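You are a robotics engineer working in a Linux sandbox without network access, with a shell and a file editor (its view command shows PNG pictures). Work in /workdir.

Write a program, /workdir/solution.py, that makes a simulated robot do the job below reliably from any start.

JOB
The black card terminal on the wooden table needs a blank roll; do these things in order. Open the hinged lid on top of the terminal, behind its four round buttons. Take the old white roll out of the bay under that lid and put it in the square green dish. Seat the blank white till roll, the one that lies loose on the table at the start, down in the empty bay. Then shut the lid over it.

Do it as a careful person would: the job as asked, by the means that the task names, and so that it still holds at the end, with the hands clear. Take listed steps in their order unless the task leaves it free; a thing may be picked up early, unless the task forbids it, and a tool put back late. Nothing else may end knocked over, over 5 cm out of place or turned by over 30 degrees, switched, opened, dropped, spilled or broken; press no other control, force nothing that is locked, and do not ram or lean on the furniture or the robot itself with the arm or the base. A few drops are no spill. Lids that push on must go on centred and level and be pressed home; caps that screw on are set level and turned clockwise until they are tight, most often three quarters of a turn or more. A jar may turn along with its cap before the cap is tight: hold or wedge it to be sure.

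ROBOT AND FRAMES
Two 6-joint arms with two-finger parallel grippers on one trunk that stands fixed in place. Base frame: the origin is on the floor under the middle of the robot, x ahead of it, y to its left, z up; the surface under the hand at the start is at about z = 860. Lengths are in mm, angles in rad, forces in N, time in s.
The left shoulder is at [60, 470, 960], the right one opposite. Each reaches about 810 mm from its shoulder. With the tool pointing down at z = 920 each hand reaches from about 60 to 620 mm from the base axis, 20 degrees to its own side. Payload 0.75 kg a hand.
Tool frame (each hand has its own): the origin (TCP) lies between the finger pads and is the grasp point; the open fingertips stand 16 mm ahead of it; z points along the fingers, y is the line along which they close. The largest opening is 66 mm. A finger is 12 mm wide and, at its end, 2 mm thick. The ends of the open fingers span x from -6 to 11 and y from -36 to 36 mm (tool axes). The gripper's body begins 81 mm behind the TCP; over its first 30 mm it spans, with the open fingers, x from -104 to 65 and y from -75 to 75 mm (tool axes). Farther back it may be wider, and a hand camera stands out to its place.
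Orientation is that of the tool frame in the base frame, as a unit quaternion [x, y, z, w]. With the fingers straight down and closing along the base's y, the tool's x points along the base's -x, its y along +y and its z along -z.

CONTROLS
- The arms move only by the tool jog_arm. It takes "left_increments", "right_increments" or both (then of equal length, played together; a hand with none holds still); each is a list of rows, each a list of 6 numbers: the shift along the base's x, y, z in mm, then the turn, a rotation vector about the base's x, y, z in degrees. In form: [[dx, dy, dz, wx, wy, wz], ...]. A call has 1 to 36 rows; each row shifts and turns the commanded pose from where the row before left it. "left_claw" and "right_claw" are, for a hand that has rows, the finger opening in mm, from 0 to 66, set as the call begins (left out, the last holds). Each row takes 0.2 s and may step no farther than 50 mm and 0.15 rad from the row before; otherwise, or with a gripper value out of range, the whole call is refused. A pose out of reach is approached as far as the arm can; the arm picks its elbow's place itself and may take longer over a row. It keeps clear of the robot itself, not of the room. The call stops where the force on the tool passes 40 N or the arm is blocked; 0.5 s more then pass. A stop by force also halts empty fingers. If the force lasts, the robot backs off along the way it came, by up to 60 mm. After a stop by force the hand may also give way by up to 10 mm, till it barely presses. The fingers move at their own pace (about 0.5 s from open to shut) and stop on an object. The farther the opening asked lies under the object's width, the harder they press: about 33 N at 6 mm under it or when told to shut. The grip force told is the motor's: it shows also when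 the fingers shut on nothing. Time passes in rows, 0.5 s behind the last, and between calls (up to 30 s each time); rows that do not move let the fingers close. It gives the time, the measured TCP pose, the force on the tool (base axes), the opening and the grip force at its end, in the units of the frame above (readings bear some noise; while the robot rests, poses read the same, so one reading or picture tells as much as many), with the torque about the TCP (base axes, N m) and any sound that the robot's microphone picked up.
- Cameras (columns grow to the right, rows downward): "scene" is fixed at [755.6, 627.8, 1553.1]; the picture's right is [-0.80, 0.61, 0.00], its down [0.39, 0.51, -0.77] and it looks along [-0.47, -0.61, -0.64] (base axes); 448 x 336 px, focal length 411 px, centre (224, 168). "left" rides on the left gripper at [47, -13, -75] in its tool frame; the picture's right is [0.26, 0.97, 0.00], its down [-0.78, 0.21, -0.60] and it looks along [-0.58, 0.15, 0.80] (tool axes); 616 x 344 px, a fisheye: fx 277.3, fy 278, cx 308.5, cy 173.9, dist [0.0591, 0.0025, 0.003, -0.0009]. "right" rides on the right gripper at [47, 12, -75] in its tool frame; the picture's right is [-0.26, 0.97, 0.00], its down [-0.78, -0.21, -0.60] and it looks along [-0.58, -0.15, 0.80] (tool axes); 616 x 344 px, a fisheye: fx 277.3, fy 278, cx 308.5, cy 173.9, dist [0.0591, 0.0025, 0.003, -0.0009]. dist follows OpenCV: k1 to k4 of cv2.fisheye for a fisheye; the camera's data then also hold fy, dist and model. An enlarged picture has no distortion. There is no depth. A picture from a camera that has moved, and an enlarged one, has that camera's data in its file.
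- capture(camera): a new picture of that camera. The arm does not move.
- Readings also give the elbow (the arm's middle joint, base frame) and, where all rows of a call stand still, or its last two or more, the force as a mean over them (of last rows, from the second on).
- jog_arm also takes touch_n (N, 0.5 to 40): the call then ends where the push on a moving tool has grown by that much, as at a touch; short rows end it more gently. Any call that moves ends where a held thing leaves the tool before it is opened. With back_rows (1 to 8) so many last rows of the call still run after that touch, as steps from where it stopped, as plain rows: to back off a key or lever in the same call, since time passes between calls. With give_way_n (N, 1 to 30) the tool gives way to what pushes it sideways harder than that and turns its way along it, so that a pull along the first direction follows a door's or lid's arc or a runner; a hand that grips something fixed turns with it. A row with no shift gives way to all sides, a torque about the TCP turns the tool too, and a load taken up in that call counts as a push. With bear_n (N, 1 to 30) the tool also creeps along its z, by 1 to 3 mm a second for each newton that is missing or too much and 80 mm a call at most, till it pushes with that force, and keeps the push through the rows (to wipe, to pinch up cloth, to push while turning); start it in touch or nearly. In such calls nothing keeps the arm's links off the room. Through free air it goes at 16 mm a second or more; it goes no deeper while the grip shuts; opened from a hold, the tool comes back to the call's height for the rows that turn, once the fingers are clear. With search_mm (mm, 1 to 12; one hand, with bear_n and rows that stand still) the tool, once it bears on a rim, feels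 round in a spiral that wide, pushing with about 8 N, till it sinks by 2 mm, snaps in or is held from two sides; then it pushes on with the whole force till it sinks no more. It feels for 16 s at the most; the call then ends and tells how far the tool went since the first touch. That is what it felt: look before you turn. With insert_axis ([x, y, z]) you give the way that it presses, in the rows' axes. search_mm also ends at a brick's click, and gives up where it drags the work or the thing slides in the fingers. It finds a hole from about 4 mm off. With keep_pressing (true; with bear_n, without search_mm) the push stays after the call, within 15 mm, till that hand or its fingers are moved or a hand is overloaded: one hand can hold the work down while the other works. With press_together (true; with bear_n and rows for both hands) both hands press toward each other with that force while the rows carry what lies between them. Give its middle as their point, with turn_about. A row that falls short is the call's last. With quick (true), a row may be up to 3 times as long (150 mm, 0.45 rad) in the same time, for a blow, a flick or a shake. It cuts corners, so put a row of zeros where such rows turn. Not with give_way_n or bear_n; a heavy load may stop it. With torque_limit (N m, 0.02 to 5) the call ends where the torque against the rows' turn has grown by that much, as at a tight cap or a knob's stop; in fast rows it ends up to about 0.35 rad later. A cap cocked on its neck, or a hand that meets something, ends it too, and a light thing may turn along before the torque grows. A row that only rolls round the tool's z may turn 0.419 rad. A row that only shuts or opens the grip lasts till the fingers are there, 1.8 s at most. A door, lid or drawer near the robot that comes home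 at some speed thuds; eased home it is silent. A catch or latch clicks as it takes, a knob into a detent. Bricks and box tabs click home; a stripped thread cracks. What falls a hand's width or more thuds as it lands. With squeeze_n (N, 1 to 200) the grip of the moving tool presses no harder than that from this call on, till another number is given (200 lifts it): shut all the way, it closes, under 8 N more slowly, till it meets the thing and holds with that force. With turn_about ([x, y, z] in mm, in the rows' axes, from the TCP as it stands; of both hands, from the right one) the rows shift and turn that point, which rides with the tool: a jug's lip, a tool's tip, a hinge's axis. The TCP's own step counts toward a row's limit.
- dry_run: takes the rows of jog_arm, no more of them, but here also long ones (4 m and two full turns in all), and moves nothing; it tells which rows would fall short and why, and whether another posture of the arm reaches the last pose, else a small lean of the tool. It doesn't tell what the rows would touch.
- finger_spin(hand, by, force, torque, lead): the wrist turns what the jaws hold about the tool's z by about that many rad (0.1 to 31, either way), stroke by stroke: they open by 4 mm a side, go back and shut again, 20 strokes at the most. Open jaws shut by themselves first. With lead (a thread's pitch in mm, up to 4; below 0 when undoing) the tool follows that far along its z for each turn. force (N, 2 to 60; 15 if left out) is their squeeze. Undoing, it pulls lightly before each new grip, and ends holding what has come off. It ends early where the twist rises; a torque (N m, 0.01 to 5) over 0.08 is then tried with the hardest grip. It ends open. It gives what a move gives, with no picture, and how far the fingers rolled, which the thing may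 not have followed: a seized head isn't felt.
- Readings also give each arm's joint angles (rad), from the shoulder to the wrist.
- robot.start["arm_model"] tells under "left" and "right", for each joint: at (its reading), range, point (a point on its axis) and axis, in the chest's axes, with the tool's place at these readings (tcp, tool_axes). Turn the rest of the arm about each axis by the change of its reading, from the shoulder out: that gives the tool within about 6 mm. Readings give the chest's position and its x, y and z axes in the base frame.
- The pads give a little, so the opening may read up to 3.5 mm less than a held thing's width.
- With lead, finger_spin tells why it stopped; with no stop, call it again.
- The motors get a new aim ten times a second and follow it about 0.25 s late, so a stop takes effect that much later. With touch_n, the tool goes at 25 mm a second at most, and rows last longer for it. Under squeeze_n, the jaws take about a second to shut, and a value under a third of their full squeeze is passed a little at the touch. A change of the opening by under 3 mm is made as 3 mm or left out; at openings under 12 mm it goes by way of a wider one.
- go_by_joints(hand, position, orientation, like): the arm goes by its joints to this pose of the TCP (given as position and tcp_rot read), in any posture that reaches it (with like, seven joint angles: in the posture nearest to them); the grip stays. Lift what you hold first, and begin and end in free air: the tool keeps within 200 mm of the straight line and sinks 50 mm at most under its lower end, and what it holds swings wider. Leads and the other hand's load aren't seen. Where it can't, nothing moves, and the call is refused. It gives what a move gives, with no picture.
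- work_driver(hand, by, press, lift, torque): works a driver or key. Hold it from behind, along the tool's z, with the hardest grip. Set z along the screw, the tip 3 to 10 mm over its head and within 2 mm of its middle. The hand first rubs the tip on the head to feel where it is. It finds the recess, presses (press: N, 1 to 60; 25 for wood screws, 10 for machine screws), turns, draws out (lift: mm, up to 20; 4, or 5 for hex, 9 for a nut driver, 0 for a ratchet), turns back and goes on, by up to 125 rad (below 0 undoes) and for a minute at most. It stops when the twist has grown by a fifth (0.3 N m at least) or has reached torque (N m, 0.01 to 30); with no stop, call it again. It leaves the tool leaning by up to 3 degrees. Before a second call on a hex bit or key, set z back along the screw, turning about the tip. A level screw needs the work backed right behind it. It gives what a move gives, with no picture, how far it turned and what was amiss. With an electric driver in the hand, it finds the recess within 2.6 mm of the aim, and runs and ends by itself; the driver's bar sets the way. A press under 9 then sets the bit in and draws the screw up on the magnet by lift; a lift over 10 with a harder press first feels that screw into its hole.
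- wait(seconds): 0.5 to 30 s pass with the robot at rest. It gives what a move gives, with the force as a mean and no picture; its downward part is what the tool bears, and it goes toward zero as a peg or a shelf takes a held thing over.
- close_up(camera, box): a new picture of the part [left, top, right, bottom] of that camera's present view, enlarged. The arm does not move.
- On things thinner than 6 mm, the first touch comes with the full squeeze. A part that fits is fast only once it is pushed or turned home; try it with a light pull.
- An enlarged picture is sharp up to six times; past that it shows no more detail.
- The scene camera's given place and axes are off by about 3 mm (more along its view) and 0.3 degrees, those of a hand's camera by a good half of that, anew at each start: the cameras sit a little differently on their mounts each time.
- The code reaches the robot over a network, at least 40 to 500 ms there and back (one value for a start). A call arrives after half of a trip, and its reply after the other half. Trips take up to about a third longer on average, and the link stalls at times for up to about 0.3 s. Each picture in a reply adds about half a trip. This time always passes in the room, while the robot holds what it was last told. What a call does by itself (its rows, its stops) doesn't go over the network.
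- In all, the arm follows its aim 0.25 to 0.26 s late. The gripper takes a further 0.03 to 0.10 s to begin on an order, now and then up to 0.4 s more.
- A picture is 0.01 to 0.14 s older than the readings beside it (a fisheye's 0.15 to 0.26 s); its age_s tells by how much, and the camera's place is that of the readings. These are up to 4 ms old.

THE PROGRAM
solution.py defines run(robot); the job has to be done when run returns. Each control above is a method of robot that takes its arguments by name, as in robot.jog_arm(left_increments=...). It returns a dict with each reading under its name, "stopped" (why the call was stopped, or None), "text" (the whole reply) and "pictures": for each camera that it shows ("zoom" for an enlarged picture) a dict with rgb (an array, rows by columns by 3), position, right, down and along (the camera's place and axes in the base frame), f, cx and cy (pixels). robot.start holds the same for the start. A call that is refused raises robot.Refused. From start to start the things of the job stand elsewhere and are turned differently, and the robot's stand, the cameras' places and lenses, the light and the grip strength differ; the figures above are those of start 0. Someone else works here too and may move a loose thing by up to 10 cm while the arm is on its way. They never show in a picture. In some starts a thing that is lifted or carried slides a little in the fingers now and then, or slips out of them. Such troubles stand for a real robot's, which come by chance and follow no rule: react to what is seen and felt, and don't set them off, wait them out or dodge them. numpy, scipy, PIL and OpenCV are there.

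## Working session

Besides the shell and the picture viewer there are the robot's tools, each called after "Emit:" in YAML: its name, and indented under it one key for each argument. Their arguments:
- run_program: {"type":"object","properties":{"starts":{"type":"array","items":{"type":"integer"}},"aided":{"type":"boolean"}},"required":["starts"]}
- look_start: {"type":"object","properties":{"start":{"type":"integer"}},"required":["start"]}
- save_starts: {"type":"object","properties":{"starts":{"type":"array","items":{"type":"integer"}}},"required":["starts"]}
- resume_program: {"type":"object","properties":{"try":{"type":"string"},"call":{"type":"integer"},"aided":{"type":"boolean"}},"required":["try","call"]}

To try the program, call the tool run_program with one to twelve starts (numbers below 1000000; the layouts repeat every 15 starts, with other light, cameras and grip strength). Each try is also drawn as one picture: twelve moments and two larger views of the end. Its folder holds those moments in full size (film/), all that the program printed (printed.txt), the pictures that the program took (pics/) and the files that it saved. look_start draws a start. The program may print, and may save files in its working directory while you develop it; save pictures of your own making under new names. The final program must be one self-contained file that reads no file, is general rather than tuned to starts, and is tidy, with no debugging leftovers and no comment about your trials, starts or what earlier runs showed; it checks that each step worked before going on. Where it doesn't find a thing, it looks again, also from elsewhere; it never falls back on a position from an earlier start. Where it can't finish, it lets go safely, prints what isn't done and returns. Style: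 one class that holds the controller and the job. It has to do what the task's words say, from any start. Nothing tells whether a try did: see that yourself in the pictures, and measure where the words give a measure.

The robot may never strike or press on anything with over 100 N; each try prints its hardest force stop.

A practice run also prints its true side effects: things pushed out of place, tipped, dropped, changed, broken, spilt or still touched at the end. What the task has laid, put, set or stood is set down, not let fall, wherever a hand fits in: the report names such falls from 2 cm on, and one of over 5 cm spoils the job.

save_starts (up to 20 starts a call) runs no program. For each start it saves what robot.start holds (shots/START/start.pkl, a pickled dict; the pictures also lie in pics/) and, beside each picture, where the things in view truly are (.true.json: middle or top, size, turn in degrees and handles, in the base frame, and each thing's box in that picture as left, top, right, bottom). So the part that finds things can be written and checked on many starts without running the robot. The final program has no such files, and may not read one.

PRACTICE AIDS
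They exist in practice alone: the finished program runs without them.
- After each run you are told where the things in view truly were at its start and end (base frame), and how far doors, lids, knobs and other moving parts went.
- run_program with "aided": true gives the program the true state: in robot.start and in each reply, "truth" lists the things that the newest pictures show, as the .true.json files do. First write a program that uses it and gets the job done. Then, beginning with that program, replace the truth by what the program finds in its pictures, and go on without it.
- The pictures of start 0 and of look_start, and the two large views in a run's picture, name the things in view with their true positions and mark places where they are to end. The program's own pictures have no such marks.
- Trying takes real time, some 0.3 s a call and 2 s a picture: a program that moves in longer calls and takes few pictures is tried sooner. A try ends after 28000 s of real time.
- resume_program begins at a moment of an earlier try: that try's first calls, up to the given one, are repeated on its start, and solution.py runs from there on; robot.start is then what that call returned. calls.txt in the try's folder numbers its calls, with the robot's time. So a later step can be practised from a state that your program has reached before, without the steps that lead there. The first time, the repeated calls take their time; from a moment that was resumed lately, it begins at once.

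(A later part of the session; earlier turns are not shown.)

```bash
cd /workdir && wc -l dev/p1.py dev/p2.py dev/dbg.py && cat dev/mk.sh dev/mkt.sh dev/sum.sh && cat dev/p1.py
```

```text
  506 dev/p1.py
  648 dev/p2.py
   46 dev/dbg.py
 1200 total
cd /workdir; cat dev/p1.py dev/p2.py dev/dbg.py $1 > solution.py; python3 -c "import solution"
cd /workdir; python3 dev/mkres.py $1 > dev/r.py; cat dev/topple.py >> dev/r.py; printf 'def test(j):\n    %s\n' "$2" >> dev/r.py; sh dev/mk.sh dev/r.py
for d in "$@"; do echo "== $d"; grep -E "^[0-9]+ (lid \[|plan|down|set \[.*\] \[|held|handle w|arc -)|STOP|Trouble|SOUND|Stopped" $d/log.txt | cut -c1-110; done
"""Changes the paper roll of the card terminal.

Lengths are in mm and angles in rad. A pose is a pair (position, axes), the axes being the
columns of a matrix. The scene camera tells roughly where things are. Before each close
move the hand's camera is fitted to the thing's known edges, which tells how far the hand
truly lies from where its motors read it.
"""
import re
from itertools import product
from types import SimpleNamespace as Record

import cv2
import numpy as np
from scipy.ndimage import maximum_filter1d
from scipy.optimize import least_squares
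from scipy.spatial.transform import Rotation

AHEAD, LEFT, UP = np.eye(3)
TABLE = 860.0
SIDE = {"left": 1, "right": -1}

# The terminal, from the table under the middle of its bay; x runs from the buttons to the hinge.
DECK, BUTTON_TOP, BAY_FLOOR, BAY_RIM, PRINTER_TOP = 51.2, 63.7, 38.0, 92.5, 110.0
BUTTONS = {"red": [(-152.3, 25)], "green": [(-152.3, -25)], "white": [(-92.3, 25), (-92.3, -25)]}
HINGE = np.array([52.5, 0, 104])
HANDLE_POST = np.array([-83, 46, 29])       # from the hinge, with the lid shut
LID_OPEN = np.radians(99)
SHELF = np.array([-135, -92, 50])           # a flat spot of the deck that both hands reach

ROLL_RADIUS, CORE_RADIUS, ROLL_HEIGHT = 25.0, 7.8, 40.0
DISH_SIZE, DISH_FLOOR = np.array([150, 125, 35]), 4.0

JOINTS = [0, 1, 3, 4, 5, 6]                 # the readings hold one entry that is no joint
FRICTION = np.array([3.5, 18, 11, 3, 6, 2]) * 1e-3  # by how much each joint trails its aim
PINCH = np.array([8, 0, 16])                # where the fingertips meet a roll, in the tool's frame
LEAST_ELBOW_BEND, LEAST_WRIST_BEND = .5, .2   # straighter than this, the arm is hard to steer
WIDE_OPEN = 66
AROUND = np.radians(np.arange(-180, 180, 6))
UPRIGHT = np.cos(np.radians(12))            # the least upward part of a standing roll's axis
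WORKSPACE = np.array([450, 0, TABLE])       # the middle of what the arms reach

GREY, RED, GREEN, BLUE = (.33, .34, .33), (1, -1, 0), (-1, 1, 0), (0, .3, .7)


# ---------------------------------------------------------------- geometry

def unit(vectors):
    vectors = np.asarray(vectors, float)
    return vectors / np.linalg.norm(vectors, axis=-1, keepdims=True)


def distance(point, other):
    """How far two points lie apart, seen from above."""
    return np.hypot(*(point - other)[:2])


def turn(vector):
    return Rotation.from_rotvec(vector).as_matrix()


def turn_between(start, end):
    return Rotation.from_matrix(end @ start.T).as_rotvec()


def axes_along(z, x_towards):
    y = unit(np.cross(z, x_towards))
    return np.column_stack([np.cross(y, unit(z)), y, unit(z)])


def from_frame(pose, points):
    return pose[0] + np.asarray(points, float) @ pose[1].T


def into_frame(pose, points):
    return (np.asarray(points, float) - pose[0]) @ pose[1]


def shifted(pose, by):
    return pose[0] + by, pose[1]


def between(start, end, step):
    """Evenly spaced poses after `start`, up to `end`."""
    shift, twist = end[0] - start[0], turn_between(start[1], end[1])
    count = int(max(np.linalg.norm(shift), 300 * np.linalg.norm(twist)) / step) + 1
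    return [(start[0] + shift * part, turn(twist * part) @ start[1])
            for part in np.arange(1, count + 1) / count]


def block(low, high, pose=(np.zeros(3), np.eye(3))):
    """A box, as the half spaces `normals @ point <= limits`."""
    normals = np.vstack([pose[1].T, -pose[1].T])
    return normals, np.r_[high, -np.array(low)] + normals @ pose[0]


def behind(eye, points, solids):
    """Which points one of the convex solids hides from the eye."""
    hidden = np.zeros(len(points), bool)
    for normals, limits in solids:
        rate = (points - eye) @ normals.T
        crossing = (limits - normals @ eye) / np.where(rate == 0, 1e-9, rate)
        hidden |= np.where(rate < 0, crossing, 0).max(1) < np.where(rate >= 0, crossing, 1).min(1).clip(max=1)
    return hidden


def finger_solids(width):
    """The two fingers in the tool's frame, with a margin."""
    return [(np.array([[0, 0, 1], [0, -side, 0], [0, side, .46], [-1, 0, .42], [1, 0, .3], [0, 0, -1]]),
             np.array([16, -width / 2, width / 2 + 9.4, 6.2, 15.3, 90]) + 2.5) for side in (1, -1)]


def hand_points(width):
    """Points on the outer edges of the fingers, their rail and the camera housings, in the tool's frame."""
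    lines = [[(-25, -75, -81), (15, -75, -81), (15, 75, -81), (-25, 75, -81), (-25, -75, -81)],
             [(44, -22, -72), (62, -22, -82), (62, 22, -82), (44, 22, -72)],
             [(-25, -21, -92), (-106, -21, -92), (-125, -21, -120), (-125, 21, -120), (-106, 21, -92), (-25, 21, -92)]]
    for side in (1, -1):
        lines += [[(tip, side * (width / 2 + 2), 16), (waist, side * (width / 2 + 26), -36),
                   (base, side * (width / 2 + 28), -60)] for tip, waist, base in ((.5, -21, -30), (10.5, 21, 26))]
    return np.vstack([np.linspace(start, end, 16) for line in lines for start, end in zip(line, line[1:])])


def clearance(points, solids):
    return min((points @ normals.T - limits).max(1).min() for normals, limits in solids)


def roll_grip(top, heading, lean, depth):
    """The pose that pinches a roll `depth` under its top, the fingers leaning towards `heading`."""
    way = turn(heading * UP) @ AHEAD
    axes = axes_along(np.sin(lean) * way - np.cos(lean) * UP, -way)
    return top - depth * UP - axes @ PINCH, axes


def raised(pose, height, tight):
    """The pose lifted. Out of a tight place the hand also leans back about its fingertips, which eases its reach."""
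    axes = pose[1] @ turn(-.0015 * height * tight * LEFT)
    return from_frame(pose, PINCH) + height * UP - axes @ PINCH, axes


def stand_off(grip):
    """The pose from which the hand's camera first looks at a roll that is to be gripped."""
    return from_frame(grip, [18, 0, -88]), grip[1]


def ways_to_hold(axis, tight):
    """Grips on a roll with that axis; `up` is the end that is then turned up, or None if the roll is left lying."""
    def grip(headings, lean, depth, up, turned=0.0, span=2 * ROLL_RADIUS):
        return Record(headings=headings, lean=lean, end_lean=lean + turned, depth=depth, up=up, span=span)

    leans = np.radians(np.arange(12, 34 if tight else 43, 3))
    if axis[2] > UPRIGHT:
        return [grip(AROUND, lean, 11 if tight else 17, UP) for lean in leans]
    grips, lying = [], axis[2] < .35
    for up in (axis, -axis):
        heading, tilt = np.arctan2(up[1], up[0]), np.arccos(up[2])
        if lying:
            grips += [grip(heading + np.radians([-8, 0, 8]), lean, 17, None) for lean in leans]
            grips += [grip(heading + np.radians([80, 90, 100]), lean, 7, None, span=ROLL_HEIGHT) for lean in leans]
        if not (lying and tight):
            grips += [grip([heading + about], lean, 24, up, turned) for lean in np.radians(np.arange(-45, 56, 5))
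                      for about, turned in ((0, tilt), (np.pi, -tilt)) if -.8 < lean + turned < 1]
    return grips


# ---------------------------------------------------------------- arm kinematics

def forward(arm, angles):
    """The tool's pose at these joint angles, and its Jacobian."""
    origin, axes, points, directions = np.zeros(3), np.eye(3), [], []
    for point, turned, axis in zip(arm.points, turn(arm.axes * (angles - arm.at)[:, None]), arm.axes):
        points.append(origin + axes @ point)
        directions.append(axes @ axis)
        origin, axes = origin + axes @ (point - turned @ point), axes @ turned
    position = origin + axes @ arm.tool[0]
    jacobian = np.hstack([np.cross(directions, position - np.array(points)), 200 * np.array(directions)]).T
    return (position, axes @ arm.tool[1]), jacobian


def inverse(arm, pose, angles):
    """The joint angles near `angles` that come nearest to the pose, and by how much they miss it."""
    for _ in range(60):
        reached, jacobian = forward(arm, angles)
        miss = np.r_[pose[0] - reached[0], 200 * turn_between(reached[1], pose[1])]
        if np.linalg.norm(miss) < .02:
            break
        step = np.linalg.solve(jacobian.T @ jacobian + 50 * np.eye(6), jacobian.T @ miss)
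        angles = np.clip(angles + step / max(1, 5 * np.abs(step).max()), *arm.limits)
    return angles, np.linalg.norm(miss)


# ---------------------------------------------------------------- pictures

def camera_pose(picture):
    left, _, right = np.linalg.svd(np.column_stack([picture["right"], picture["down"], picture["along"]]))
    return np.array(picture["position"], float), left @ right


def project(view, points):
    x, y, z = np.moveaxis(into_frame(view.pose, points), -1, 0)
    if view.distortion is None:
        scale = 1 / np.maximum(z, 1e-3)
    else:
        radius = np.maximum(np.hypot(x, y), 1e-9)
        angle = np.arctan2(radius, z)
        scale = angle * np.polyval([*view.distortion[::-1], 1], angle ** 2) / radius
    return view.centre + view.focal * np.stack([x * scale, y * scale], -1)


def displaced(view, change, pivot=None):
    """The view with its camera shifted and turned by `change` (about the pivot, else about itself)."""
    pivot = view.pose[0] if pivot is None else pivot
    turned = turn(change[3:])
    pose = pivot + turned @ (view.pose[0] - pivot) + change[:3], turned @ view.pose[1]
    return Record(**{**vars(view), "pose": pose})


def tool_of(view):
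    """The pose of the hand that carries the view's camera."""
    axes = view.pose[1] @ view.mount[1].T
    return view.pose[0] - axes @ view.mount[0], axes


def sample(image, pixels):
    table = pixels.reshape(len(pixels), -1, 2).astype(np.float32)
    colours = cv2.remap(image, table, None, cv2.INTER_LINEAR, borderMode=cv2.BORDER_REPLICATE)
    return colours.reshape(*pixels.shape[:-1], -1)


def visible(view, points, solids=()):
    pixels, local = project(view, points), into_frame(view.pose, points)
    seen = ((pixels > 3) & (pixels < np.array(view.image.shape[1::-1]) - 4)).all(1) & (unit(local)[:, 2] > .42)
    if view.mount is not None:
        seen &= ~behind(view.mount[0], from_frame(view.mount, local), view.own_parts)
    return seen & ~behind(view.pose[0], points, solids)


def grid(reach, cell):
    steps = np.arange(-reach, reach + cell / 2, cell)
    return np.stack([*np.meshgrid(steps, steps), np.zeros((len(steps),) * 2)], -1)


def plan_view(view, middle, reach, cell=2.0):
    """The picture as seen from above on the level through `middle`: points, colours, and which are seen."""
    points = middle + grid(reach, cell)
    seen = visible(view, points.reshape(-1, 3)).reshape(points.shape[:2])
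    return points, sample(view.image, project(view, points)), seen


def peaks(score, count, least):
    """Rows and columns of the highest local maxima."""
    rows, columns = np.nonzero((score >= cv2.dilate(score, np.ones((15, 15)))) & (score > least))
    order = np.argsort(-score[rows, columns])[:count]
    return list(zip(rows[order], columns[order]))


# ---------------------------------------------------------------- edge models
# An edge point is a row of: place (3), normal (3), tangent (3), the mix of colours that rises along
# the normal (3), and whether it shows only from the side that the normal points to (1).

def outline(corners, height, colour, count=5, closed=True):
    corners = np.array(corners, float)
    sides = zip(corners, np.roll(corners, -1, 0) if closed else corners[1:])
    return np.array([[*(start + (end - start) * part), height, *np.cross(UP, way), *way, *colour, 0]
                     for start, end in sides for way in [unit([*(end - start), 0])]
                     for part in (np.arange(count) + .5) / count])


def rectangle(x0, x1, y0, y1):
    return [(x0, y0), (x1, y0), (x1, y1), (x0, y1)]


def ring(middle, radius, colour, count=24, far_half=True):
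    angles = np.arange(count) * 2 * np.pi / count
    outward = np.column_stack([np.cos(angles), np.sin(angles), 0 * angles])
    return np.array([[*(middle + radius * way), *-way, *np.cross(UP, way), *colour, far_half] for way in outward])


def terminal_edges():
    """Buttons, their labels, the card pad with its letters, and the mat."""
    edges = [outline(rectangle(-161.9, -92.1, -151.4, -61.8), DECK, (-1, 0, 1), 8),
             outline(rectangle(-212.1, 68, -190.1, 80.2), 5.5, (-.6, -.4, 0), 14)]
    for stroke in ([(-107.6, -92.7), (-103.5, -92.7), (-103.5, -70), (-107.6, -70)],
                   [(-107.6, -78.5), (-129.9, -78.5), (-129.9, -84.3), (-107.6, -84.3)],
                   [(-129.9, -116.8), (-103.5, -107.2), (-103.5, -100.5), (-129.9, -90.9)],
                   [(-103.5, -132), (-103.5, -120.1), (-129.9, -120.1), (-129.9, -125.6)]):
        edges.append(outline(stroke, DECK, GREY, 3, closed=False))
    for name, colour in (("red", RED), ("green", GREEN), ("white", GREY)):
        for x, y in BUTTONS[name]:
            edges.append(ring(np.array([x, y, BUTTON_TOP]), 12, colour))
            edges.append(outline(rectangle(x - 29.7, x - 18.3, y - 20.1, y + 20.1), DECK, GREY))
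    return np.vstack(edges)


def terminal_solids(pose, lid_angle, wall=10):
    """The terminal as boxes, the buttons last. Thicker walls of the bay tell better how deep a finger would cut in."""
    lid = from_frame(pose, HINGE), pose[1] @ turn(lid_angle * LEFT)
    areas = [(-190, -52, -163, 57, DECK - 2), (-54, 56, -163, -53, PRINTER_TOP), (-54, 56, -54, 56, BAY_FLOOR),
             (-45 - wall, -45, -54, 56, BAY_RIM), (45, 45 + wall, -54, 56, BAY_RIM),
             (-54, 56, -46 - wall, -46, BAY_RIM), (-54, 56, 46, 46 + wall, BAY_RIM),
             *((x - 11, x + 11, y - 11, y + 11, BUTTON_TOP - 3) for spots in BUTTONS.values() for x, y in spots)]
    return [block((-106, -54, -13), (2, 54, 4), lid), block((-91, -55, 0), (-75, 55, 42), lid),
            *(block((x0, y0, 0), (x1, y1, height), pose) for x0, x1, y0, y1, height in areas)]


def roll_edges(top):
    return np.vstack([ring(top, ROLL_RADIUS, BLUE, 64, False), ring(top, CORE_RADIUS, -np.array(BLUE), 32, False)])


def roll_outline(pose, eye):
    """The outline and the core of a roll, as seen from the eye. The pose has its middle and, along z, its axis."""
    x, y, z = into_frame(pose, eye)
    edges = []
    for end in (1, -1):
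        middle = end * ROLL_HEIGHT / 2 * UP
        rim = ring(middle, ROLL_RADIUS, BLUE, 48, False)
        rim[:, 3:6] = unit(-rim[:, :3])
        edges.append(rim[(rim[:, :2] @ [x, y] > ROLL_RADIUS ** 2) != (end * z > ROLL_HEIGHT / 2)])
        if end * z > ROLL_HEIGHT / 2 + .2 * np.hypot(x, y):
            edges.append(ring(middle, CORE_RADIUS, -np.array(BLUE), 16, False))
        way = turn((np.arctan2(y, x) + end * np.arccos(min(1, ROLL_RADIUS / np.hypot(x, y)))) * UP) @ AHEAD
        edges.append([[*(ROLL_RADIUS * way + along * UP), *-way, *UP, *BLUE, 0] for along in np.linspace(-17, 17, 12)])
    return placed(pose, np.vstack(edges))


def placed(pose, edges):
    return np.column_stack([from_frame(pose, edges[:, :3]), edges[:, 3:6] @ pose[1].T, edges[:, 6:9] @ pose[1].T,
                            edges[:, 9:]])


def edges_in_view(view, edges, solids):
    rays = unit(edges[:, :3] - view.pose[0])
    facing = (edges[:, 12] == 0) | ((rays * edges[:, 3:6]).sum(1) < .08)
    return edges[visible(view, edges[:, :3], solids) & facing & (rays[:, 2] < -.2)]


def edges_in_picture(view, edges):
    """Pixel, tangent and normal of each edge point."""
    points, normals = edges[:, :3], edges[:, 3:6]
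    pixels = project(view, points)
    tangents = unit(project(view, points + edges[:, 6:9]) - pixels)
    across = tangents @ [[0, 1], [-1, 0]]
    return pixels, tangents, across * np.sign(((project(view, points + normals) - pixels) * across).sum(1))[:, None]


def trace(view, edges, reach):
    """Where, within `reach` pixels along its normal, each edge truly lies, and whether it was found."""
    pixels, tangents, normals = edges_in_picture(view, edges)
    steps = np.arange(-reach - 1.5, reach + 1.51, .5)
    strips = pixels[:, None] + steps[:, None] * normals[:, None]
    profile = sum(np.einsum("nsc,nc->ns", sample(view.image, strips + side * tangents[:, None]), edges[:, 9:12])
                  for side in (-1, 0, 1)) / 3
    slope, steps = (profile[:, 4:] - profile[:, :-4]) / 2, steps[3:-3]
    crest = (slope[:, 1:-1] >= slope[:, :-2]) & (slope[:, 1:-1] > slope[:, 2:])
    rows, best = np.arange(len(edges)), np.argmax(crest * slope[:, 1:-1] * np.exp(-.5 * (steps / reach) ** 2), 1)
    before, top, after = (slope[rows, best + k] for k in range(3))
    offsets = steps[best] + .25 * np.clip((before - after) / np.minimum(before - 2 * top + after, -1e-6), -1, 1)
    return pixels + offsets[:, None] * normals, normals, crest[rows, best] & (top > 2.5)


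def best_shift(view, edges, shifts, blur):
    """Of the ways to shift the edges in the picture (pixels, by edge and way), the best match and its number."""
    pixels, _, normals = edges_in_picture(view, edges)
    image, tried, step = cv2.GaussianBlur(view.image, (0, 0), blur), pixels[:, None] + shifts, 1.25 * blur * normals[:, None]
    rise = np.einsum("ntc,nc->nt", sample(image, tried + step) - sample(image, tried - step), edges[:, 9:12])
    score = (rise / (np.abs(rise) + 15)).mean(0)
    return score.max(), score.argmax()


def swivelled(view, edges, span):
    """The view with its camera turned, by up to `span`, to where the edges match the picture best."""
    turns, results = grid(span, 1 / 160).reshape(-1, 3), []
    for roll in np.radians([0, -2, 2, -4, 4, -6, 6]):
        rolled = displaced(view, np.r_[0, 0, 0, roll * view.pose[1][:, 2]])
        pixels = project(rolled, edges[:, :3])
        rates = [(project(displaced(rolled, np.r_[0, 0, 0, .01 * axis]), edges[:, :3]) - pixels) / .01
                 for axis in rolled.pose[1].T]
        score, best = best_shift(rolled, edges, np.einsum("tk,knp->ntp", turns, rates), view.focal[0] / 200)
        results.append((score, displaced(rolled, np.r_[0, 0, 0, rolled.pose[1] @ turns[best]])))
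    return max(results, key=lambda result: result[0])[1]


def register(view, edges, solids, spread, span=0.0, pivot=None):
    """Moves the view's camera till the model's edges lie on those of the picture.

    `spread` tells how far it may be expected to shift and turn. Gives the moved view, the
    number of edge points that then agree, and their share of those in view.
    """
    change, scale = np.zeros(6), max(1, view.focal[0] / 400)
    if span and len(in_view := edges_in_view(view, edges, solids)):
        change[3:] = turn_between(view.pose[1], swivelled(view, in_view, span).pose[1])
    for reach in scale * np.array([7, 5, 3.5, 2.5, 2]):
        moved = displaced(view, change, pivot)
        in_view = edges_in_view(moved, edges, solids)
        if len(in_view) < 12:
            return view, 0, 0.0
        targets, normals, found = trace(moved, in_view, reach)

        def misses(guess):
            pixels = project(displaced(view, guess, pivot), in_view[found, :3])
            return np.r_[((pixels - targets[found]) * normals[found]).sum(1), .5 * scale * guess / spread]

        fit = least_squares(misses, change, loss="cauchy", f_scale=reach / 4, x_scale=spread)
        change = fit.x
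    agreeing = int((np.abs(fit.fun[:-6]) < scale).sum())
    return displaced(view, change, pivot), agreeing, agreeing / len(in_view)


# ---------------------------------------------------------------- finding things

def terminal_guesses(view):
    """Poses at which a red, a green and two white spots lie like the terminal's buttons, the best first."""
    points, colours, seen = plan_view(view, WORKSPACE + BUTTON_TOP * UP, 450)
    red, green, blue = np.moveaxis(colours, -1, 0)
    tints = {"red": red - 2 * np.maximum(green, blue) + np.minimum(green, blue),
             "green": 2 * (green - np.maximum(red, blue)), "white": colours.min(-1)}
    spots = {name: (cv2.GaussianBlur(tint.clip(0), (0, 0), 2.5) - cv2.GaussianBlur(tint.clip(0), (0, 0), 9)) * seen
             for name, tint in tints.items()}
    guesses = []
    for row, column in peaks(spots["red"], 12, 5):
        tried = []
        for yaw in np.radians(np.arange(-180, 180, 1.5)):
            axes = turn(yaw * UP)
            origin = points[row, column] - axes @ [*BUTTONS["red"][0], BUTTON_TOP]
            scores = [sample(spots[name], (from_frame((origin, axes), [[[x, y, 0]]]) - points[0, 0])[..., :2] / 2).item()
                      for name in spots for x, y in BUTTONS[name]]
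            tried.append((np.prod(np.clip(scores, 0, None)) ** .25, (origin, axes)))
        guesses.append(max(tried, key=lambda guess: guess[0]))
    return [pose for score, pose in sorted(guesses, key=lambda guess: -guess[0])[:3] if score > 8]


def roll_guesses(view, middle, reach, count=3):
    """Points on the level of `middle` that look like a white disc with a dark core, the best first."""
    points, colours, seen = plan_view(view, middle, reach)
    white = cv2.GaussianBlur(colours.min(-1), (0, 0), .8)
    ways = [np.round(8.5 * np.array([np.cos(angle), np.sin(angle)])).astype(int) for angle in np.arange(16) * np.pi / 8]
    around = np.sort([np.where(np.roll(seen, way, (0, 1)), np.roll(white, way, (0, 1)), 255) for way in ways], 0)
    shown = sum(np.roll(seen, way, (0, 1)).astype(int) for way in ways)
    core = cv2.GaussianBlur(colours[..., 1], (0, 0), 1.2)
    score = (around[1] - core - .2 * (around[7] - around[1])) / (around[1] + 40) * (seen & (shown >= 10))
    return [points[row, column] for row, column in peaks(score.astype(np.float32), count, .12)]


def white_spots(view, middle, reach, count=4):
    """Points on the level of `middle` that show a patch as white and as large as a roll, the best first."""
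    points, colours, seen = plan_view(view, middle, reach)
    white = colours.min(-1) * seen
    around = cv2.GaussianBlur(white, (0, 0), 18) / (cv2.GaussianBlur(seen.astype(np.float32), (0, 0), 18) + .01)
    score = cv2.GaussianBlur(white, (0, 0), 6) - around
    return [points[row, column] for row, column in peaks(score, count, 15)]


def fit_lying_roll(view, middle, reach, solids):
    """The pose of a roll that lies on its side near that point, if the picture shows one."""
    places, eye = middle + grid(reach, 2.0).reshape(-1, 3), view.pose[0]
    shifts, results = project(view, places) - project(view, middle), []
    for heading in np.radians(np.arange(0, 180, 10)):
        axes = axes_along(turn(heading * UP) @ AHEAD, UP)
        score, best = best_shift(view, roll_outline((middle, axes), eye), shifts,
                                 1.5 * view.focal[0] / np.linalg.norm(middle - eye))
        results.append((score, (places[best], axes)))
    fits = []
    for _, pose in sorted(results, key=lambda result: -result[0])[:4]:
        for _ in range(3):
            fitted, count, share = register(view, roll_outline(pose, eye), solids, np.repeat([5, .1], 3), pivot=pose[0])
            pose = from_frame(view.pose, into_frame(fitted.pose, pose[0])), view.pose[1] @ fitted.pose[1].T @ pose[1]
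        fits.append((count, share, pose))
    count, share, pose = max(fits, key=lambda fit: fit[0])
    facing = axes_along(pose[1][:, 2], unit(eye - pose[0]) + UP)
    side = from_frame((pose[0], facing), [(23, y, z) for y in (-9, 0, 9) for z in np.linspace(-15, 15, 7)])
    white = sample(view.image, project(view, side)).min(-1)
    print(0, 'lying', count, round(share, 2), round(white.min() / white.max(), 2), pose[0], pose[1][:, 2].round(2).tolist())  #DEV
    return pose if count > 30 and share > .65 and white.min() > .6 * white.max() else None


def dish_guess(views):
    """The pose of the green oblong that fits the pictures best, and the share of it that shows green."""
    evidence = 0
    for view in views:
        points, colours, seen = plan_view(view, WORKSPACE + 22 * UP, 600, 4.0)
        red, green, blue = np.moveaxis(colours, -1, 0)
        is_green = green > 1.12 * np.maximum(red, blue) + 4
        is_wood = (red > 1.15 * blue + 10) & (red > green) & (red > 90)
        evidence = np.clip(evidence + seen * (is_green.astype(np.float32) - is_wood), -1, 1)
    results = []
    for yaw in range(0, 180, 6):
        shape = cv2.fillConvexPoly(np.zeros((57, 57), np.float32), np.int32(16 * cv2.boxPoints(
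            ((28, 28), (DISH_SIZE[0] / 4, DISH_SIZE[1] / 4), yaw))), 1, shift=4)
        score = cv2.filter2D(evidence, -1, shape / shape.sum(), borderType=cv2.BORDER_CONSTANT)
        results.append((score.max(), points[score > score.max() - .01].mean(0), yaw))
    share, point, yaw = max(results, key=lambda result: result[0])
    return (np.array([*point[:2], TABLE]), turn(np.radians(yaw) * UP)), share


def handle_match(view, terminal, angle):
    """How well the picture shows the lid's dark handle where it is at that angle."""
    bar = [((-83, y, 34), LEFT) for y in np.linspace(-35, 35, 14)]
    posts = [((-83, y, z), UP) for y in (47, -47) for z in np.linspace(7, 23, 5)]
    points, directions = map(np.array, zip(*bar, *posts))
    lid = from_frame(terminal, HINGE), terminal[1] @ turn(angle * LEFT)
    points = from_frame(lid, points)
    across = unit(np.cross(directions @ lid[1].T, points - view.pose[0]))
    strips = points[:, None] + np.array([-7.5, -4.5, 4.5, 7.5])[:, None] * across[:, None]
    grey = np.log(sample(view.image, project(view, strips)).mean(-1) + 12)
    rise = np.stack([grey[:, 0] - grey[:, 1], grey[:, 3] - grey[:, 2]])
    edges = np.maximum(rise, -.3 * rise) / (np.abs(rise) + .15)
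    return ((edges.mean(0) + edges.min(0)) / 2 * visible(view, points, [block((-104, -52, -11), (0, 52, 1.5), lid)])).mean()
```

```bash
cd /workdir && sed -n 1,420p dev/p2.py
```

```text
class RollChange:
    """The controller of both arms, and the job. A step that goes wrong raises RuntimeError."""

    def __init__(self, robot):
        self.robot, self.reading = robot, robot.start
        self.arms = {hand: self.describe_arm(hand) for hand in SIDE}
        self.terminal, self.lid_angle, self.dish = None, 0.0, None
        self.old_roll, self.new_roll = (Record(top=None, axis=UP, plan=None) for _ in range(2))

    # ------------------------------------------------------------ moving

    def describe_arm(self, hand):
        start = self.robot.start
        model, chest = start["arm_model"][hand], (np.array(start["chest position"]), np.array(start["chest axes"]).T)
        tool, camera = self.read_pose(hand), camera_pose(start["pictures"][hand])
        tool_axes = Rotation.from_matrix(chest[1] @ np.array(model["tool_axes"]).T).as_matrix()
        limits = np.array(model["range"])[JOINTS].T + [[.02], [-.02]]
        limits[0, 2] = LEAST_ELBOW_BEND / 2
        return Record(at=np.array(model["at"])[JOINTS], limits=limits,
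                      points=from_frame(chest, model["point"])[JOINTS],
                      axes=unit(np.array(model["axis"])[JOINTS]) @ chest[1].T,
                      tool=(from_frame(chest, model["tcp"]), tool_axes),
                      mount=(into_frame(tool, camera[0]), tool[1].T @ camera[1]),
                      error=(np.zeros(3), np.eye(3)),      # true pose less read pose
                      aim=self.read_angles(hand), sag=np.zeros(6), play=np.zeros(6), held=None)

    def read_pose(self, hand):
        return np.array(self.reading[hand + "_position"]), Rotation.from_quat(self.reading[hand + "_tcp_rot"]).as_matrix()

    def read_angles(self, hand):
        return np.array(self.reading[hand + "_joint angles"])[JOINTS]

    def width(self, hand):
        return self.reading[hand + "_width"]

    def pose(self, hand):
        """Where the tool truly is, as far as its camera has told."""
        (position, axes), (shift, twist) = self.read_pose(hand), self.arms[hand].error
        return position + shift, twist @ axes

    def angles_for(self, hand, pose, near=None):
        """Joint angles for a true pose, and their miss; by default with the elbow up and the wrist unwound."""
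        arm = self.arms[hand]
        pose = pose[0] - arm.error[0], arm.error[1].T @ pose[1]
        if near is None:
            near = np.array([-self.heading_to(hand, pose[0]), .5, 1, 0, 1.3, 0])
            pointed = forward(arm, near)[0][1]
            pointed = turn(np.cross(pointed[:, 2], pose[1][:, 2])) @ pointed
            near = inverse(arm, (pose[0], axes_along(pose[1][:, 2], pointed[:, 0])), near)[0]
            roll = -turn_between(forward(arm, near)[0][1], pose[1]) @ pose[1][:, 2]
            near[5] = (near[5] + roll + np.pi) % (2 * np.pi) - np.pi
        return inverse(arm, pose, near)

    def heading_to(self, hand, point):
        x, y, _ = point - self.arms[hand].points[1]
        return np.arctan2(y, x)

    def elbow_bend(self, hand, pose):
        """How far the elbow is bent at that pose; 0 where the arm doesn't reach it with ease."""
        arm = self.arms[hand]
        shoulder, elbow, _, wrist = arm.points[1:5]
        span = np.linalg.norm(elbow - shoulder) + np.linalg.norm(wrist - elbow)
        if np.linalg.norm(from_frame(pose, into_frame(arm.tool, wrist)) - shoulder) > span + 15:
            return 0
        angles, miss = self.angles_for(hand, pose)
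        at_ease = miss < 1 and angles[2] > LEAST_ELBOW_BEND and angles[4] > LEAST_WRIST_BEND and abs(angles[5]) < 2.95
        return angles[2] if at_ease else 0

    def move(self, hand, poses, step=30, claw=None, rest=3, free=True, **options):
        """Moves through the poses, leading each joint by its sag and friction.

        `free` says that the tool touches nothing at the end, so that the sag can be learnt there.
        """
        arm, rows = self.arms[hand], []
        aim, play, start, command = arm.aim, arm.play, self.pose(hand), forward(arm, arm.aim)[0]
        angles = self.angles_for(hand, start, self.read_angles(hand))[0]
        for begin, end in zip([start, *poses], poses):
            for pose in between(begin, end, step):
                before, (angles, miss) = angles, self.angles_for(hand, pose, angles)
                if miss > 50:
                    raise RuntimeError(f"the {hand} arm can't go that way")
                play = np.clip(play + (angles - before) / .0015, -1, 1)
                aim = np.clip(angles + arm.sag + FRICTION * play, *arm.limits)
                for row in between(command, forward(arm, aim)[0], 43):
                    rows.append([*(row[0] - command[0]).tolist(), *np.degrees(turn_between(command[1], row[1])).tolist()])
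                    command = row
        rows += [[0.0] * 6] * rest
        if claw is not None:
            options[hand + "_claw"] = claw
        for first in range(0, len(rows), 36):
            self.reading = self.robot.jog_arm(**{hand + "_increments": rows[first:first + 36]}, **options)
            shortfalls = re.findall(r"short by ([\d.]+) mm and ([\d.]+) rad", self.reading["text"])
            if self.reading["stopped"] or any(float(mm) > 6 or float(rad) > .08 for mm, rad in shortfalls):
                arm.aim, arm.play = self.read_angles(hand), np.zeros(6)
                raise RuntimeError(self.reading["stopped"] or "a pose is out of reach")
        arm.aim, arm.play = aim, play
        if free:
            reached = inverse(arm, self.read_pose(hand), self.read_angles(hand))[0]
            self.logmove(hand, start[0], self.pose(hand)[0], reached)  #DEV
            arm.sag = np.clip(aim - reached - FRICTION * play, -.05, .05)

    def settle(self, hand, pose, within, tries=6):
        """Corrects the tool's place in free air till it is that near to the pose along each tool axis."""
        for _ in range(tries):
            if (np.abs(into_frame(pose, self.pose(hand)[0])) <= within).all():
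                break
            self.move(hand, [pose])

    def set_fingers(self, hand, opening, **options):
        self.move(hand, [], claw=opening, rest=5, free=False, **options)

    def travel(self, hand, goal, claw=None):
        """Goes to the pose by the lowest way that clears the terminal, unwinding the wrist as it goes."""
        arm, start = self.arms[hand], self.pose(hand)
        body = hand_points(WIDE_OPEN)
        if arm.held is not None:
            body = np.vstack([body, from_frame(arm.held, ring(-ROLL_HEIGHT * UP, ROLL_RADIUS, GREY)[:, :3])])
        angles = np.linspace(self.read_angles(hand), self.angles_for(hand, goal)[0], 13)[1:-1]
        turns = [start[1], *(arm.error[1] @ forward(arm, row)[0][1] for row in angles), goal[1]]
        places = np.linspace(start[0], goal[0], len(turns))
        solids = [block((-2000, -2000, 0), (2000, 2000, TABLE + 45)), *self.obstacles()]
        for place, axes in zip(places, turns):
            while clearance(from_frame((place, axes), body), solids) < 10:
                place[2] += 3
        heights = maximum_filter1d(places[:, 2], 3)
        places[:, 2] = np.minimum(np.maximum.accumulate(heights), np.maximum.accumulate(heights[::-1])[::-1])
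        self.move(hand, [*zip(places, turns), goal], claw=claw)

    def obstacles(self, beside=None):
        """The table and the things on it, but for the loose ones at the point `beside`."""
        solids = [block((-2000, -2000, 0), (2000, 2000, TABLE))]
        if self.terminal is not None:
            solids += terminal_solids(self.terminal, self.lid_angle, 40 if beside is not None and self.in_bay(beside) else 10)
        if self.dish is not None and (beside is None or distance(beside, self.dish[0]) > 65):
            solids.append(block(DISH_SIZE * [-.5, -.5, 0], DISH_SIZE * [.5, .5, 1], self.dish))
        return solids + [block(roll.top - 28, roll.top + [28, 28, 0]) for roll in (self.old_roll, self.new_roll)
                         if roll.top is not None and roll.plan is None
                         and (beside is None or distance(beside, roll.top) > 45)]

    def park(self, *hands):
        """Folds the arms back, clear of the table and of the scene camera's view."""
        for hand in hands:
            pose = np.array([180, 240 * SIDE[hand], 1135]), axes_along(-UP, [-1, 1.2 * SIDE[hand], 0])
            if np.linalg.norm(self.pose(hand)[0] - pose[0]) > 40:
                self.travel(hand, pose, WIDE_OPEN)

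    # ------------------------------------------------------------ looking

    def make_view(self, picture, camera):
        """A picture with its camera; that of a hand is put where the hand is known to be."""
        view = Record(image=cv2.GaussianBlur(picture["rgb"].astype(np.float32), (0, 0), .7), pose=camera_pose(picture),
                      focal=np.array([picture["f"], picture.get("fy", picture["f"])]), camera=camera,
                      centre=np.array([picture["cx"], picture["cy"]]) - .5, distortion=picture.get("dist"), mount=None)
        if camera in SIDE:
            arm = self.arms[camera]
            view.mount, view.own_parts = arm.mount, finger_solids(self.width(camera))
            if arm.held is not None:
                view.own_parts.append(block((-27, -27, -ROLL_HEIGHT - 2), (27, 27, 2), arm.held))
            view.read = tool_of(view)
            axes = arm.error[1] @ view.read[1]
            view.pose = view.read[0] + arm.error[0] + axes @ arm.mount[0], axes @ arm.mount[1]
        return view

    def look(self, camera):
        return self.make_view(self.robot.capture(camera=camera)["pictures"][camera], camera)

    def look_closely(self, view, point, radius):
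        """An enlarged picture of what lies within the radius round a point of the view."""
        size = np.array(view.image.shape[1::-1])
        half = np.clip(view.focal[0] * radius / np.linalg.norm(point - view.pose[0]), size[1] / 12, size[1] / 2)
        half = half * (np.ones(2) if view.camera in SIDE else size / size[1])
        middle = np.clip(project(view, point), half, size - half)
        reply = self.robot.close_up(camera=view.camera, box=[int(value) for value in (*(middle - half), *(middle + half))])
        return self.make_view(reply["pictures"]["zoom"], view.camera)

    def views_of(self, *points):
        """Pictures to search in: the scene camera's, then those of the hands as they go round the points."""
        self.park(*SIDE)
        yield self.look("scene")
        for swing in np.radians([0, 45, -45]):
            for point in points:
                for hand in sorted(SIDE, key=lambda hand: -SIDE[hand] * point[1]):
                    for lean in np.radians([0, 15, 30]):
                        axes = roll_grip(point, self.heading_to(hand, point) + swing, lean, 0)[1]
                        pose = point - axes @ [-75, 0, 200], axes
                        if self.elbow_bend(hand, pose) and clearance(from_frame(pose, hand_points(WIDE_OPEN)), self.obstacles()) > 20:
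                            self.park(*(other for other in SIDE if other != hand))
                            self.travel(hand, pose, WIDE_OPEN)
                            yield self.look(hand)
                            break

    def search(self, what, finder, *points):
        """Gives the pictures of the places, by default of the whole table, to the finder till it is content."""
        points = points or [WORKSPACE + [-50, y, 50] for y in (0, -260, 260)]
        found = any(finder(view) for view in self.views_of(*points))
        self.park(*SIDE)
        if not found:
            raise RuntimeError(what + " is nowhere to be seen")

    def spot_terminal(self, view):
        for guess in terminal_guesses(view):
            close = self.look_closely(view, from_frame(guess, [-50, -30, 100]), 190)
            tilt = .04 if view.camera in SIDE else .005
            fitted, count, share = register(close, placed(guess, terminal_edges()), terminal_solids(guess, self.lid_angle),
                                            np.array([8, 8, 3, tilt, tilt, .05]), pivot=from_frame(guess, [-120, -40, DECK]))
            self.keep('terminal', close, fitted, guess)  #DEV
            if count > 80 and share > .5:
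                origin = from_frame(close.pose, into_frame(fitted.pose, guess[0]))
                yaw = turn_between(np.eye(3), close.pose[1] @ fitted.pose[1].T @ guess[1])[2]
                self.terminal = np.array([*origin[:2], TABLE]), turn(yaw * UP)
                self.terminal_view = fitted, guess
                self.say('terminal', origin, np.degrees(yaw).round(1), count, round(share, 2))  #DEV
                return True
        return False

    def spot_dish(self, *views):
        pose, share = dish_guess(views)
        self.say('dish', pose[0], round(share, 2))  #DEV
        if share > .4:
            self.dish = pose
        return share > .4

    def spot_roll(self, roll, view):
        """Looks for the roll on the table and on the terminal, near where it was last seen."""
        other = self.new_roll if roll is self.old_roll else self.old_roll
        middle, reach = (WORKSPACE, 520) if roll.top is None else (roll.top, 180)
        for guesser, height, measure in ((roll_guesses, ROLL_HEIGHT, self.measure_standing_roll),
                                         (white_spots, ROLL_RADIUS, self.measure_lying_roll)):
            guesses = [guess for level in (0, BAY_FLOOR, DECK, PRINTER_TOP)
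                       for guess in guesser(view, np.array([*middle[:2], TABLE + level + height]), reach, 5)
                       if self.level_under(guess) == level and (other.top is None or distance(guess, other.top) > 35)]
            if roll.top is not None:
                guesses.sort(key=lambda guess: distance(guess, roll.top))
            for guess in guesses[:5]:
                found = measure(view, guess, 18)
                self.say('spot', view.camera, height, guess, found and (found[0] - guess, found[1][:, 2].round(2).tolist()))  #DEV
                if found is not None and np.linalg.norm(found[0] - guess) < 35:
                    roll.top, roll.axis = np.array([*found[0][:2], guess[2]]), found[1][:, 2]
                    if height == ROLL_RADIUS:
                        roll.top[2] += ROLL_HEIGHT / 2
                    return True
        return False

    def find_terminal(self):
        self.search("the terminal", self.spot_terminal)

    def find_dish(self):
        self.search("the dish", self.spot_dish)

    def find_roll(self, roll):
        places = [] if roll.top is None else [np.array([*roll.top[:2], TABLE + self.level_under(roll.top) + ROLL_HEIGHT])]
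        self.search("the roll", lambda view: self.spot_roll(roll, view), *places)

    def sight_terminal(self, hand, pose):
        """Learns from the hand's camera, at or near that pose, where the hand truly is beside the terminal."""
        for offset in (0 * UP, 35 * UP, 40 * UP - 25 * pose[1][:, 2]):
            self.travel(hand, shifted(pose, offset), WIDE_OPEN)
            view = self.look(hand)
            fitted, count, share = register(view, placed(self.terminal, terminal_edges()),
                                            terminal_solids(self.terminal, self.lid_angle), np.repeat([8, .06], 3), .16)
            self.note('sight', hand, fitted, count, share)  #DEV
            self.keep('sight', view, fitted, self.terminal)  #DEV
            if count > 60 and share > .6:
                position, axes = tool_of(fitted)
                self.arms[hand].error = position - view.read[0], axes @ view.read[1].T
                return
        raise RuntimeError(f"the {hand} hand doesn't see the terminal")

    def measure_standing_roll(self, view, top, reach):
        """The pose of a standing roll's top face near that point, from an enlarged picture."""
        view = self.look_closely(view, top, reach + 30)
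        for guess in roll_guesses(view, top, reach + 20, 2):
            spread = np.repeat([5, .04 if view.camera in SIDE else .005], 3)
            fitted, count, share = register(view, roll_edges(guess), [], spread, pivot=guess)
            face = from_frame(view.pose, into_frame(fitted.pose, guess)), view.pose[1] @ fitted.pose[1].T
            if count > 40 and share > .6 and face[1][2, 2] > UPRIGHT:
                return face
        return None

    def measure_lying_roll(self, view, middle, reach):
        """The pose of a toppled roll's middle near that point, from an enlarged picture."""
        solids = terminal_solids(self.terminal, self.lid_angle)[:-4]
        found = fit_lying_roll(self.look_closely(view, middle, reach + 40), middle, reach, solids)
        return found and (found[0], found[1] * np.copysign(1, found[1][2, 2]))

    def sight_roll(self, hand, roll, reach):
        """Measures from close by how the roll lies, and gives by how much that differs from what was thought."""
        arm, position, view = self.arms[hand], self.pose(hand)[0], self.look(hand)
        top, axis = roll.top, roll.axis
        if axis[2] > UPRIGHT and (found := self.measure_standing_roll(view, top, reach)):
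            level = turn(np.cross(found[1][:, 2], UP))      # that the top is level tells how the hand truly leans
            arm.error = arm.error[0], level @ arm.error[1]
            roll.top, roll.axis = position + level @ (found[0] - position), UP
        elif found := self.measure_lying_roll(view, top - ROLL_HEIGHT / 2 * UP, min(reach, 30)):
            roll.top, roll.axis = found[0] + ROLL_HEIGHT / 2 * UP, found[1][:, 2]
        else:
            raise RuntimeError("the roll isn't where it was")
        self.say('roll', hand, roll.top - top, found[1][:, 2].round(2).tolist())  #DEV
        return distance(top, roll.top) + (0 if roll.axis is UP else 150 * np.linalg.norm(np.cross(axis, roll.axis)))

    def sight_held_roll(self, hand):
        """Measures how the roll sits in the fingers, if the picture shows it."""
        arm = self.arms[hand]
        expected, arm.held = arm.held, None
        view = self.look(hand)
        tool = tool_of(view)
        face = self.measure_standing_roll(view, from_frame(tool, expected[0]), 15)
        arm.held = expected if face is None else (into_frame(tool, face[0]), tool[1].T @ face[1])
        self.say('held', hand, face is not None, arm.held[0] - expected[0], np.degrees(np.cross(expected[1][:, 2], arm.held[1][:, 2])), self.width(hand))  #DEV

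    # ------------------------------------------------------------ the lid

    def on_terminal(self, point, z, x_towards):
        return from_frame(self.terminal, point), self.terminal[1] @ axes_along(z, x_towards)

    def handle_pose(self, angle, slant):
        """The left hand's pose on the near post of the lid's handle. As the lid rises, the fingers slant to reach it."""
        lid, part = turn(angle * LEFT), angle / LID_OPEN
        post, axes = self.on_terminal(HINGE + lid @ HANDLE_POST, [slant * part, -1, .6 * part - .5], turn(.96 * angle * LEFT) @ UP)
        return post - axes @ [5, 0, 4], axes

    def measure_lid(self):
        """The lid's angle in the newest picture of the terminal. The angle that the hand felt is kept if it agrees."""
        angles = np.radians(np.arange(-3, 104))
        matches = np.array([handle_match(*self.terminal_view, angle) for angle in angles])
        expected = np.abs(angles - self.lid_angle) < np.radians(12)
        self.say('lid', np.degrees([self.lid_angle, angles[matches.argmax()]]), matches[expected].max().round(2), matches[~expected].max().round(2))  #DEV
        if matches[expected].max() > .7 * matches.max():
            return angles[expected][matches[expected].argmax()]
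        self.lid_angle = max(angles[matches.argmax()], 0)
        return self.lid_angle

    def take_handle(self, slant, squeeze):
        outside = self.terminal[1] @ LEFT
        grip = self.handle_pose(self.lid_angle, slant)
        self.travel("left", shifted(grip, 45 * outside + 10 * UP), 40)
        self.move("left", [shifted(grip, 22 * outside + 5 * UP)], step=10)
        self.move("left", [grip], step=10)
        self.settle("left", grip, (2, 2, 3))
        self.note('at handle')  #DEV
        self.set_fingers("left", 0, squeeze_n=squeeze)
        self.say('handle width', self.width('left'))  #DEV
        if not 5 < self.width("left") < 30:
            raise RuntimeError("the fingers missed the handle")

    def follow_arc(self, end, slant):
        """Swings the held lid; the last stretch is eased home and aimed a little beyond the shut position."""
        ease = end + np.clip(self.lid_angle - end, -.15, .15)
        stretches = [(part, 9) for part in np.split(np.linspace(self.lid_angle, ease, 19)[1:], 3)]
        stretches.append((np.linspace(ease, end or -.11, 6)[1:], 3))
        try:
            for angles, step in stretches:
                self.move("left", [self.handle_pose(angle, slant) for angle in angles], step=step, free=False, rest=0)
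                self.note('arc %d' % np.degrees(angles[-1]))  #DEV
                if self.width("left") < 5:
                    raise RuntimeError("the handle slipped out")
        finally:
            x, _, z = into_frame(self.terminal, from_frame(self.pose("left"), [5, 0, 4])) - HINGE
            self.lid_angle = np.clip(np.arctan2(z, -x) - np.arctan2(HANDLE_POST[2], -HANDLE_POST[0]), 0, LID_OPEN)

    def leave_handle(self):
        if np.linalg.norm(self.pose("left")[0] - self.handle_pose(self.lid_angle, 0)[0]) < 50:
            self.set_fingers("left", 30, squeeze_n=200)
            self.move("left", [shifted(self.pose("left"), self.terminal[1] @ [0, 60, 15])], step=15)

    def swing_lid(self, end):
        """Swings the lid by its handle and looks whether it has followed; if not, takes it again, more firmly."""
        swung = False
        for squeeze in (14, 20, 33, 33, 33):
            try:
                self.leave_handle()
                self.find_terminal()
                seen = self.measure_lid()
                self.note('lid state')  #DEV
                if swung and abs(seen - end) < np.radians(8 if end else 4):
                    return
                swung = False
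                self.sight_terminal("left", self.on_terminal([-30, 150, 190], [0, -1, -.5], UP))
                slant = next((slant for slant in (.15, .25)
                              if self.elbow_bend("left", self.handle_pose(LID_OPEN, slant))), .35)
                self.take_handle(slant, squeeze)
                self.follow_arc(end, slant)
                swung = True
            except RuntimeError as trouble:
                print("Trouble at the lid:", trouble)
        raise RuntimeError("the lid doesn't follow")

    # ------------------------------------------------------------ the rolls

    def level_under(self, point):
        """How high above the table a roll stands at that place."""
        x, y, _ = into_frame(self.terminal, point)
        if -54 < x < 56 and -163 < y < 56:
            return BAY_FLOOR if y > -52 else PRINTER_TOP
        return DECK if -190 < x < 0 and -163 < y < 57 else 0

    def in_bay(self, point):
        return self.level_under(point) == BAY_FLOOR

    def target(self, place):
        """Where the top of a roll is that stands in the dish, in the bay or on the shelf."""
        if place == "dish":
            return self.dish[0] + (DISH_FLOOR + ROLL_HEIGHT) * UP
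        return from_frame(self.terminal, BAY_FLOOR * UP if place == "bay" else SHELF) + ROLL_HEIGHT * UP

    def rests_in(self, roll, place):
        if place == "dish":
            return (np.abs(into_frame(self.dish, roll.top)[:2]) < DISH_SIZE[:2] / 2 - 10).all()
        return distance(roll.top, self.target(place)) < 32 and roll.axis[2] > UPRIGHT

    def holds_roll(self, hand):
        return ROLL_HEIGHT - 5 < self.width(hand) < 2 * ROLL_RADIUS + 4

    def opening(self, plan, top):
        """How far the fingers open round the roll: in the bay only a little."""
        return plan.span + 6 if self.in_bay(top) else WIDE_OPEN

    def way_out(self, pose):
```

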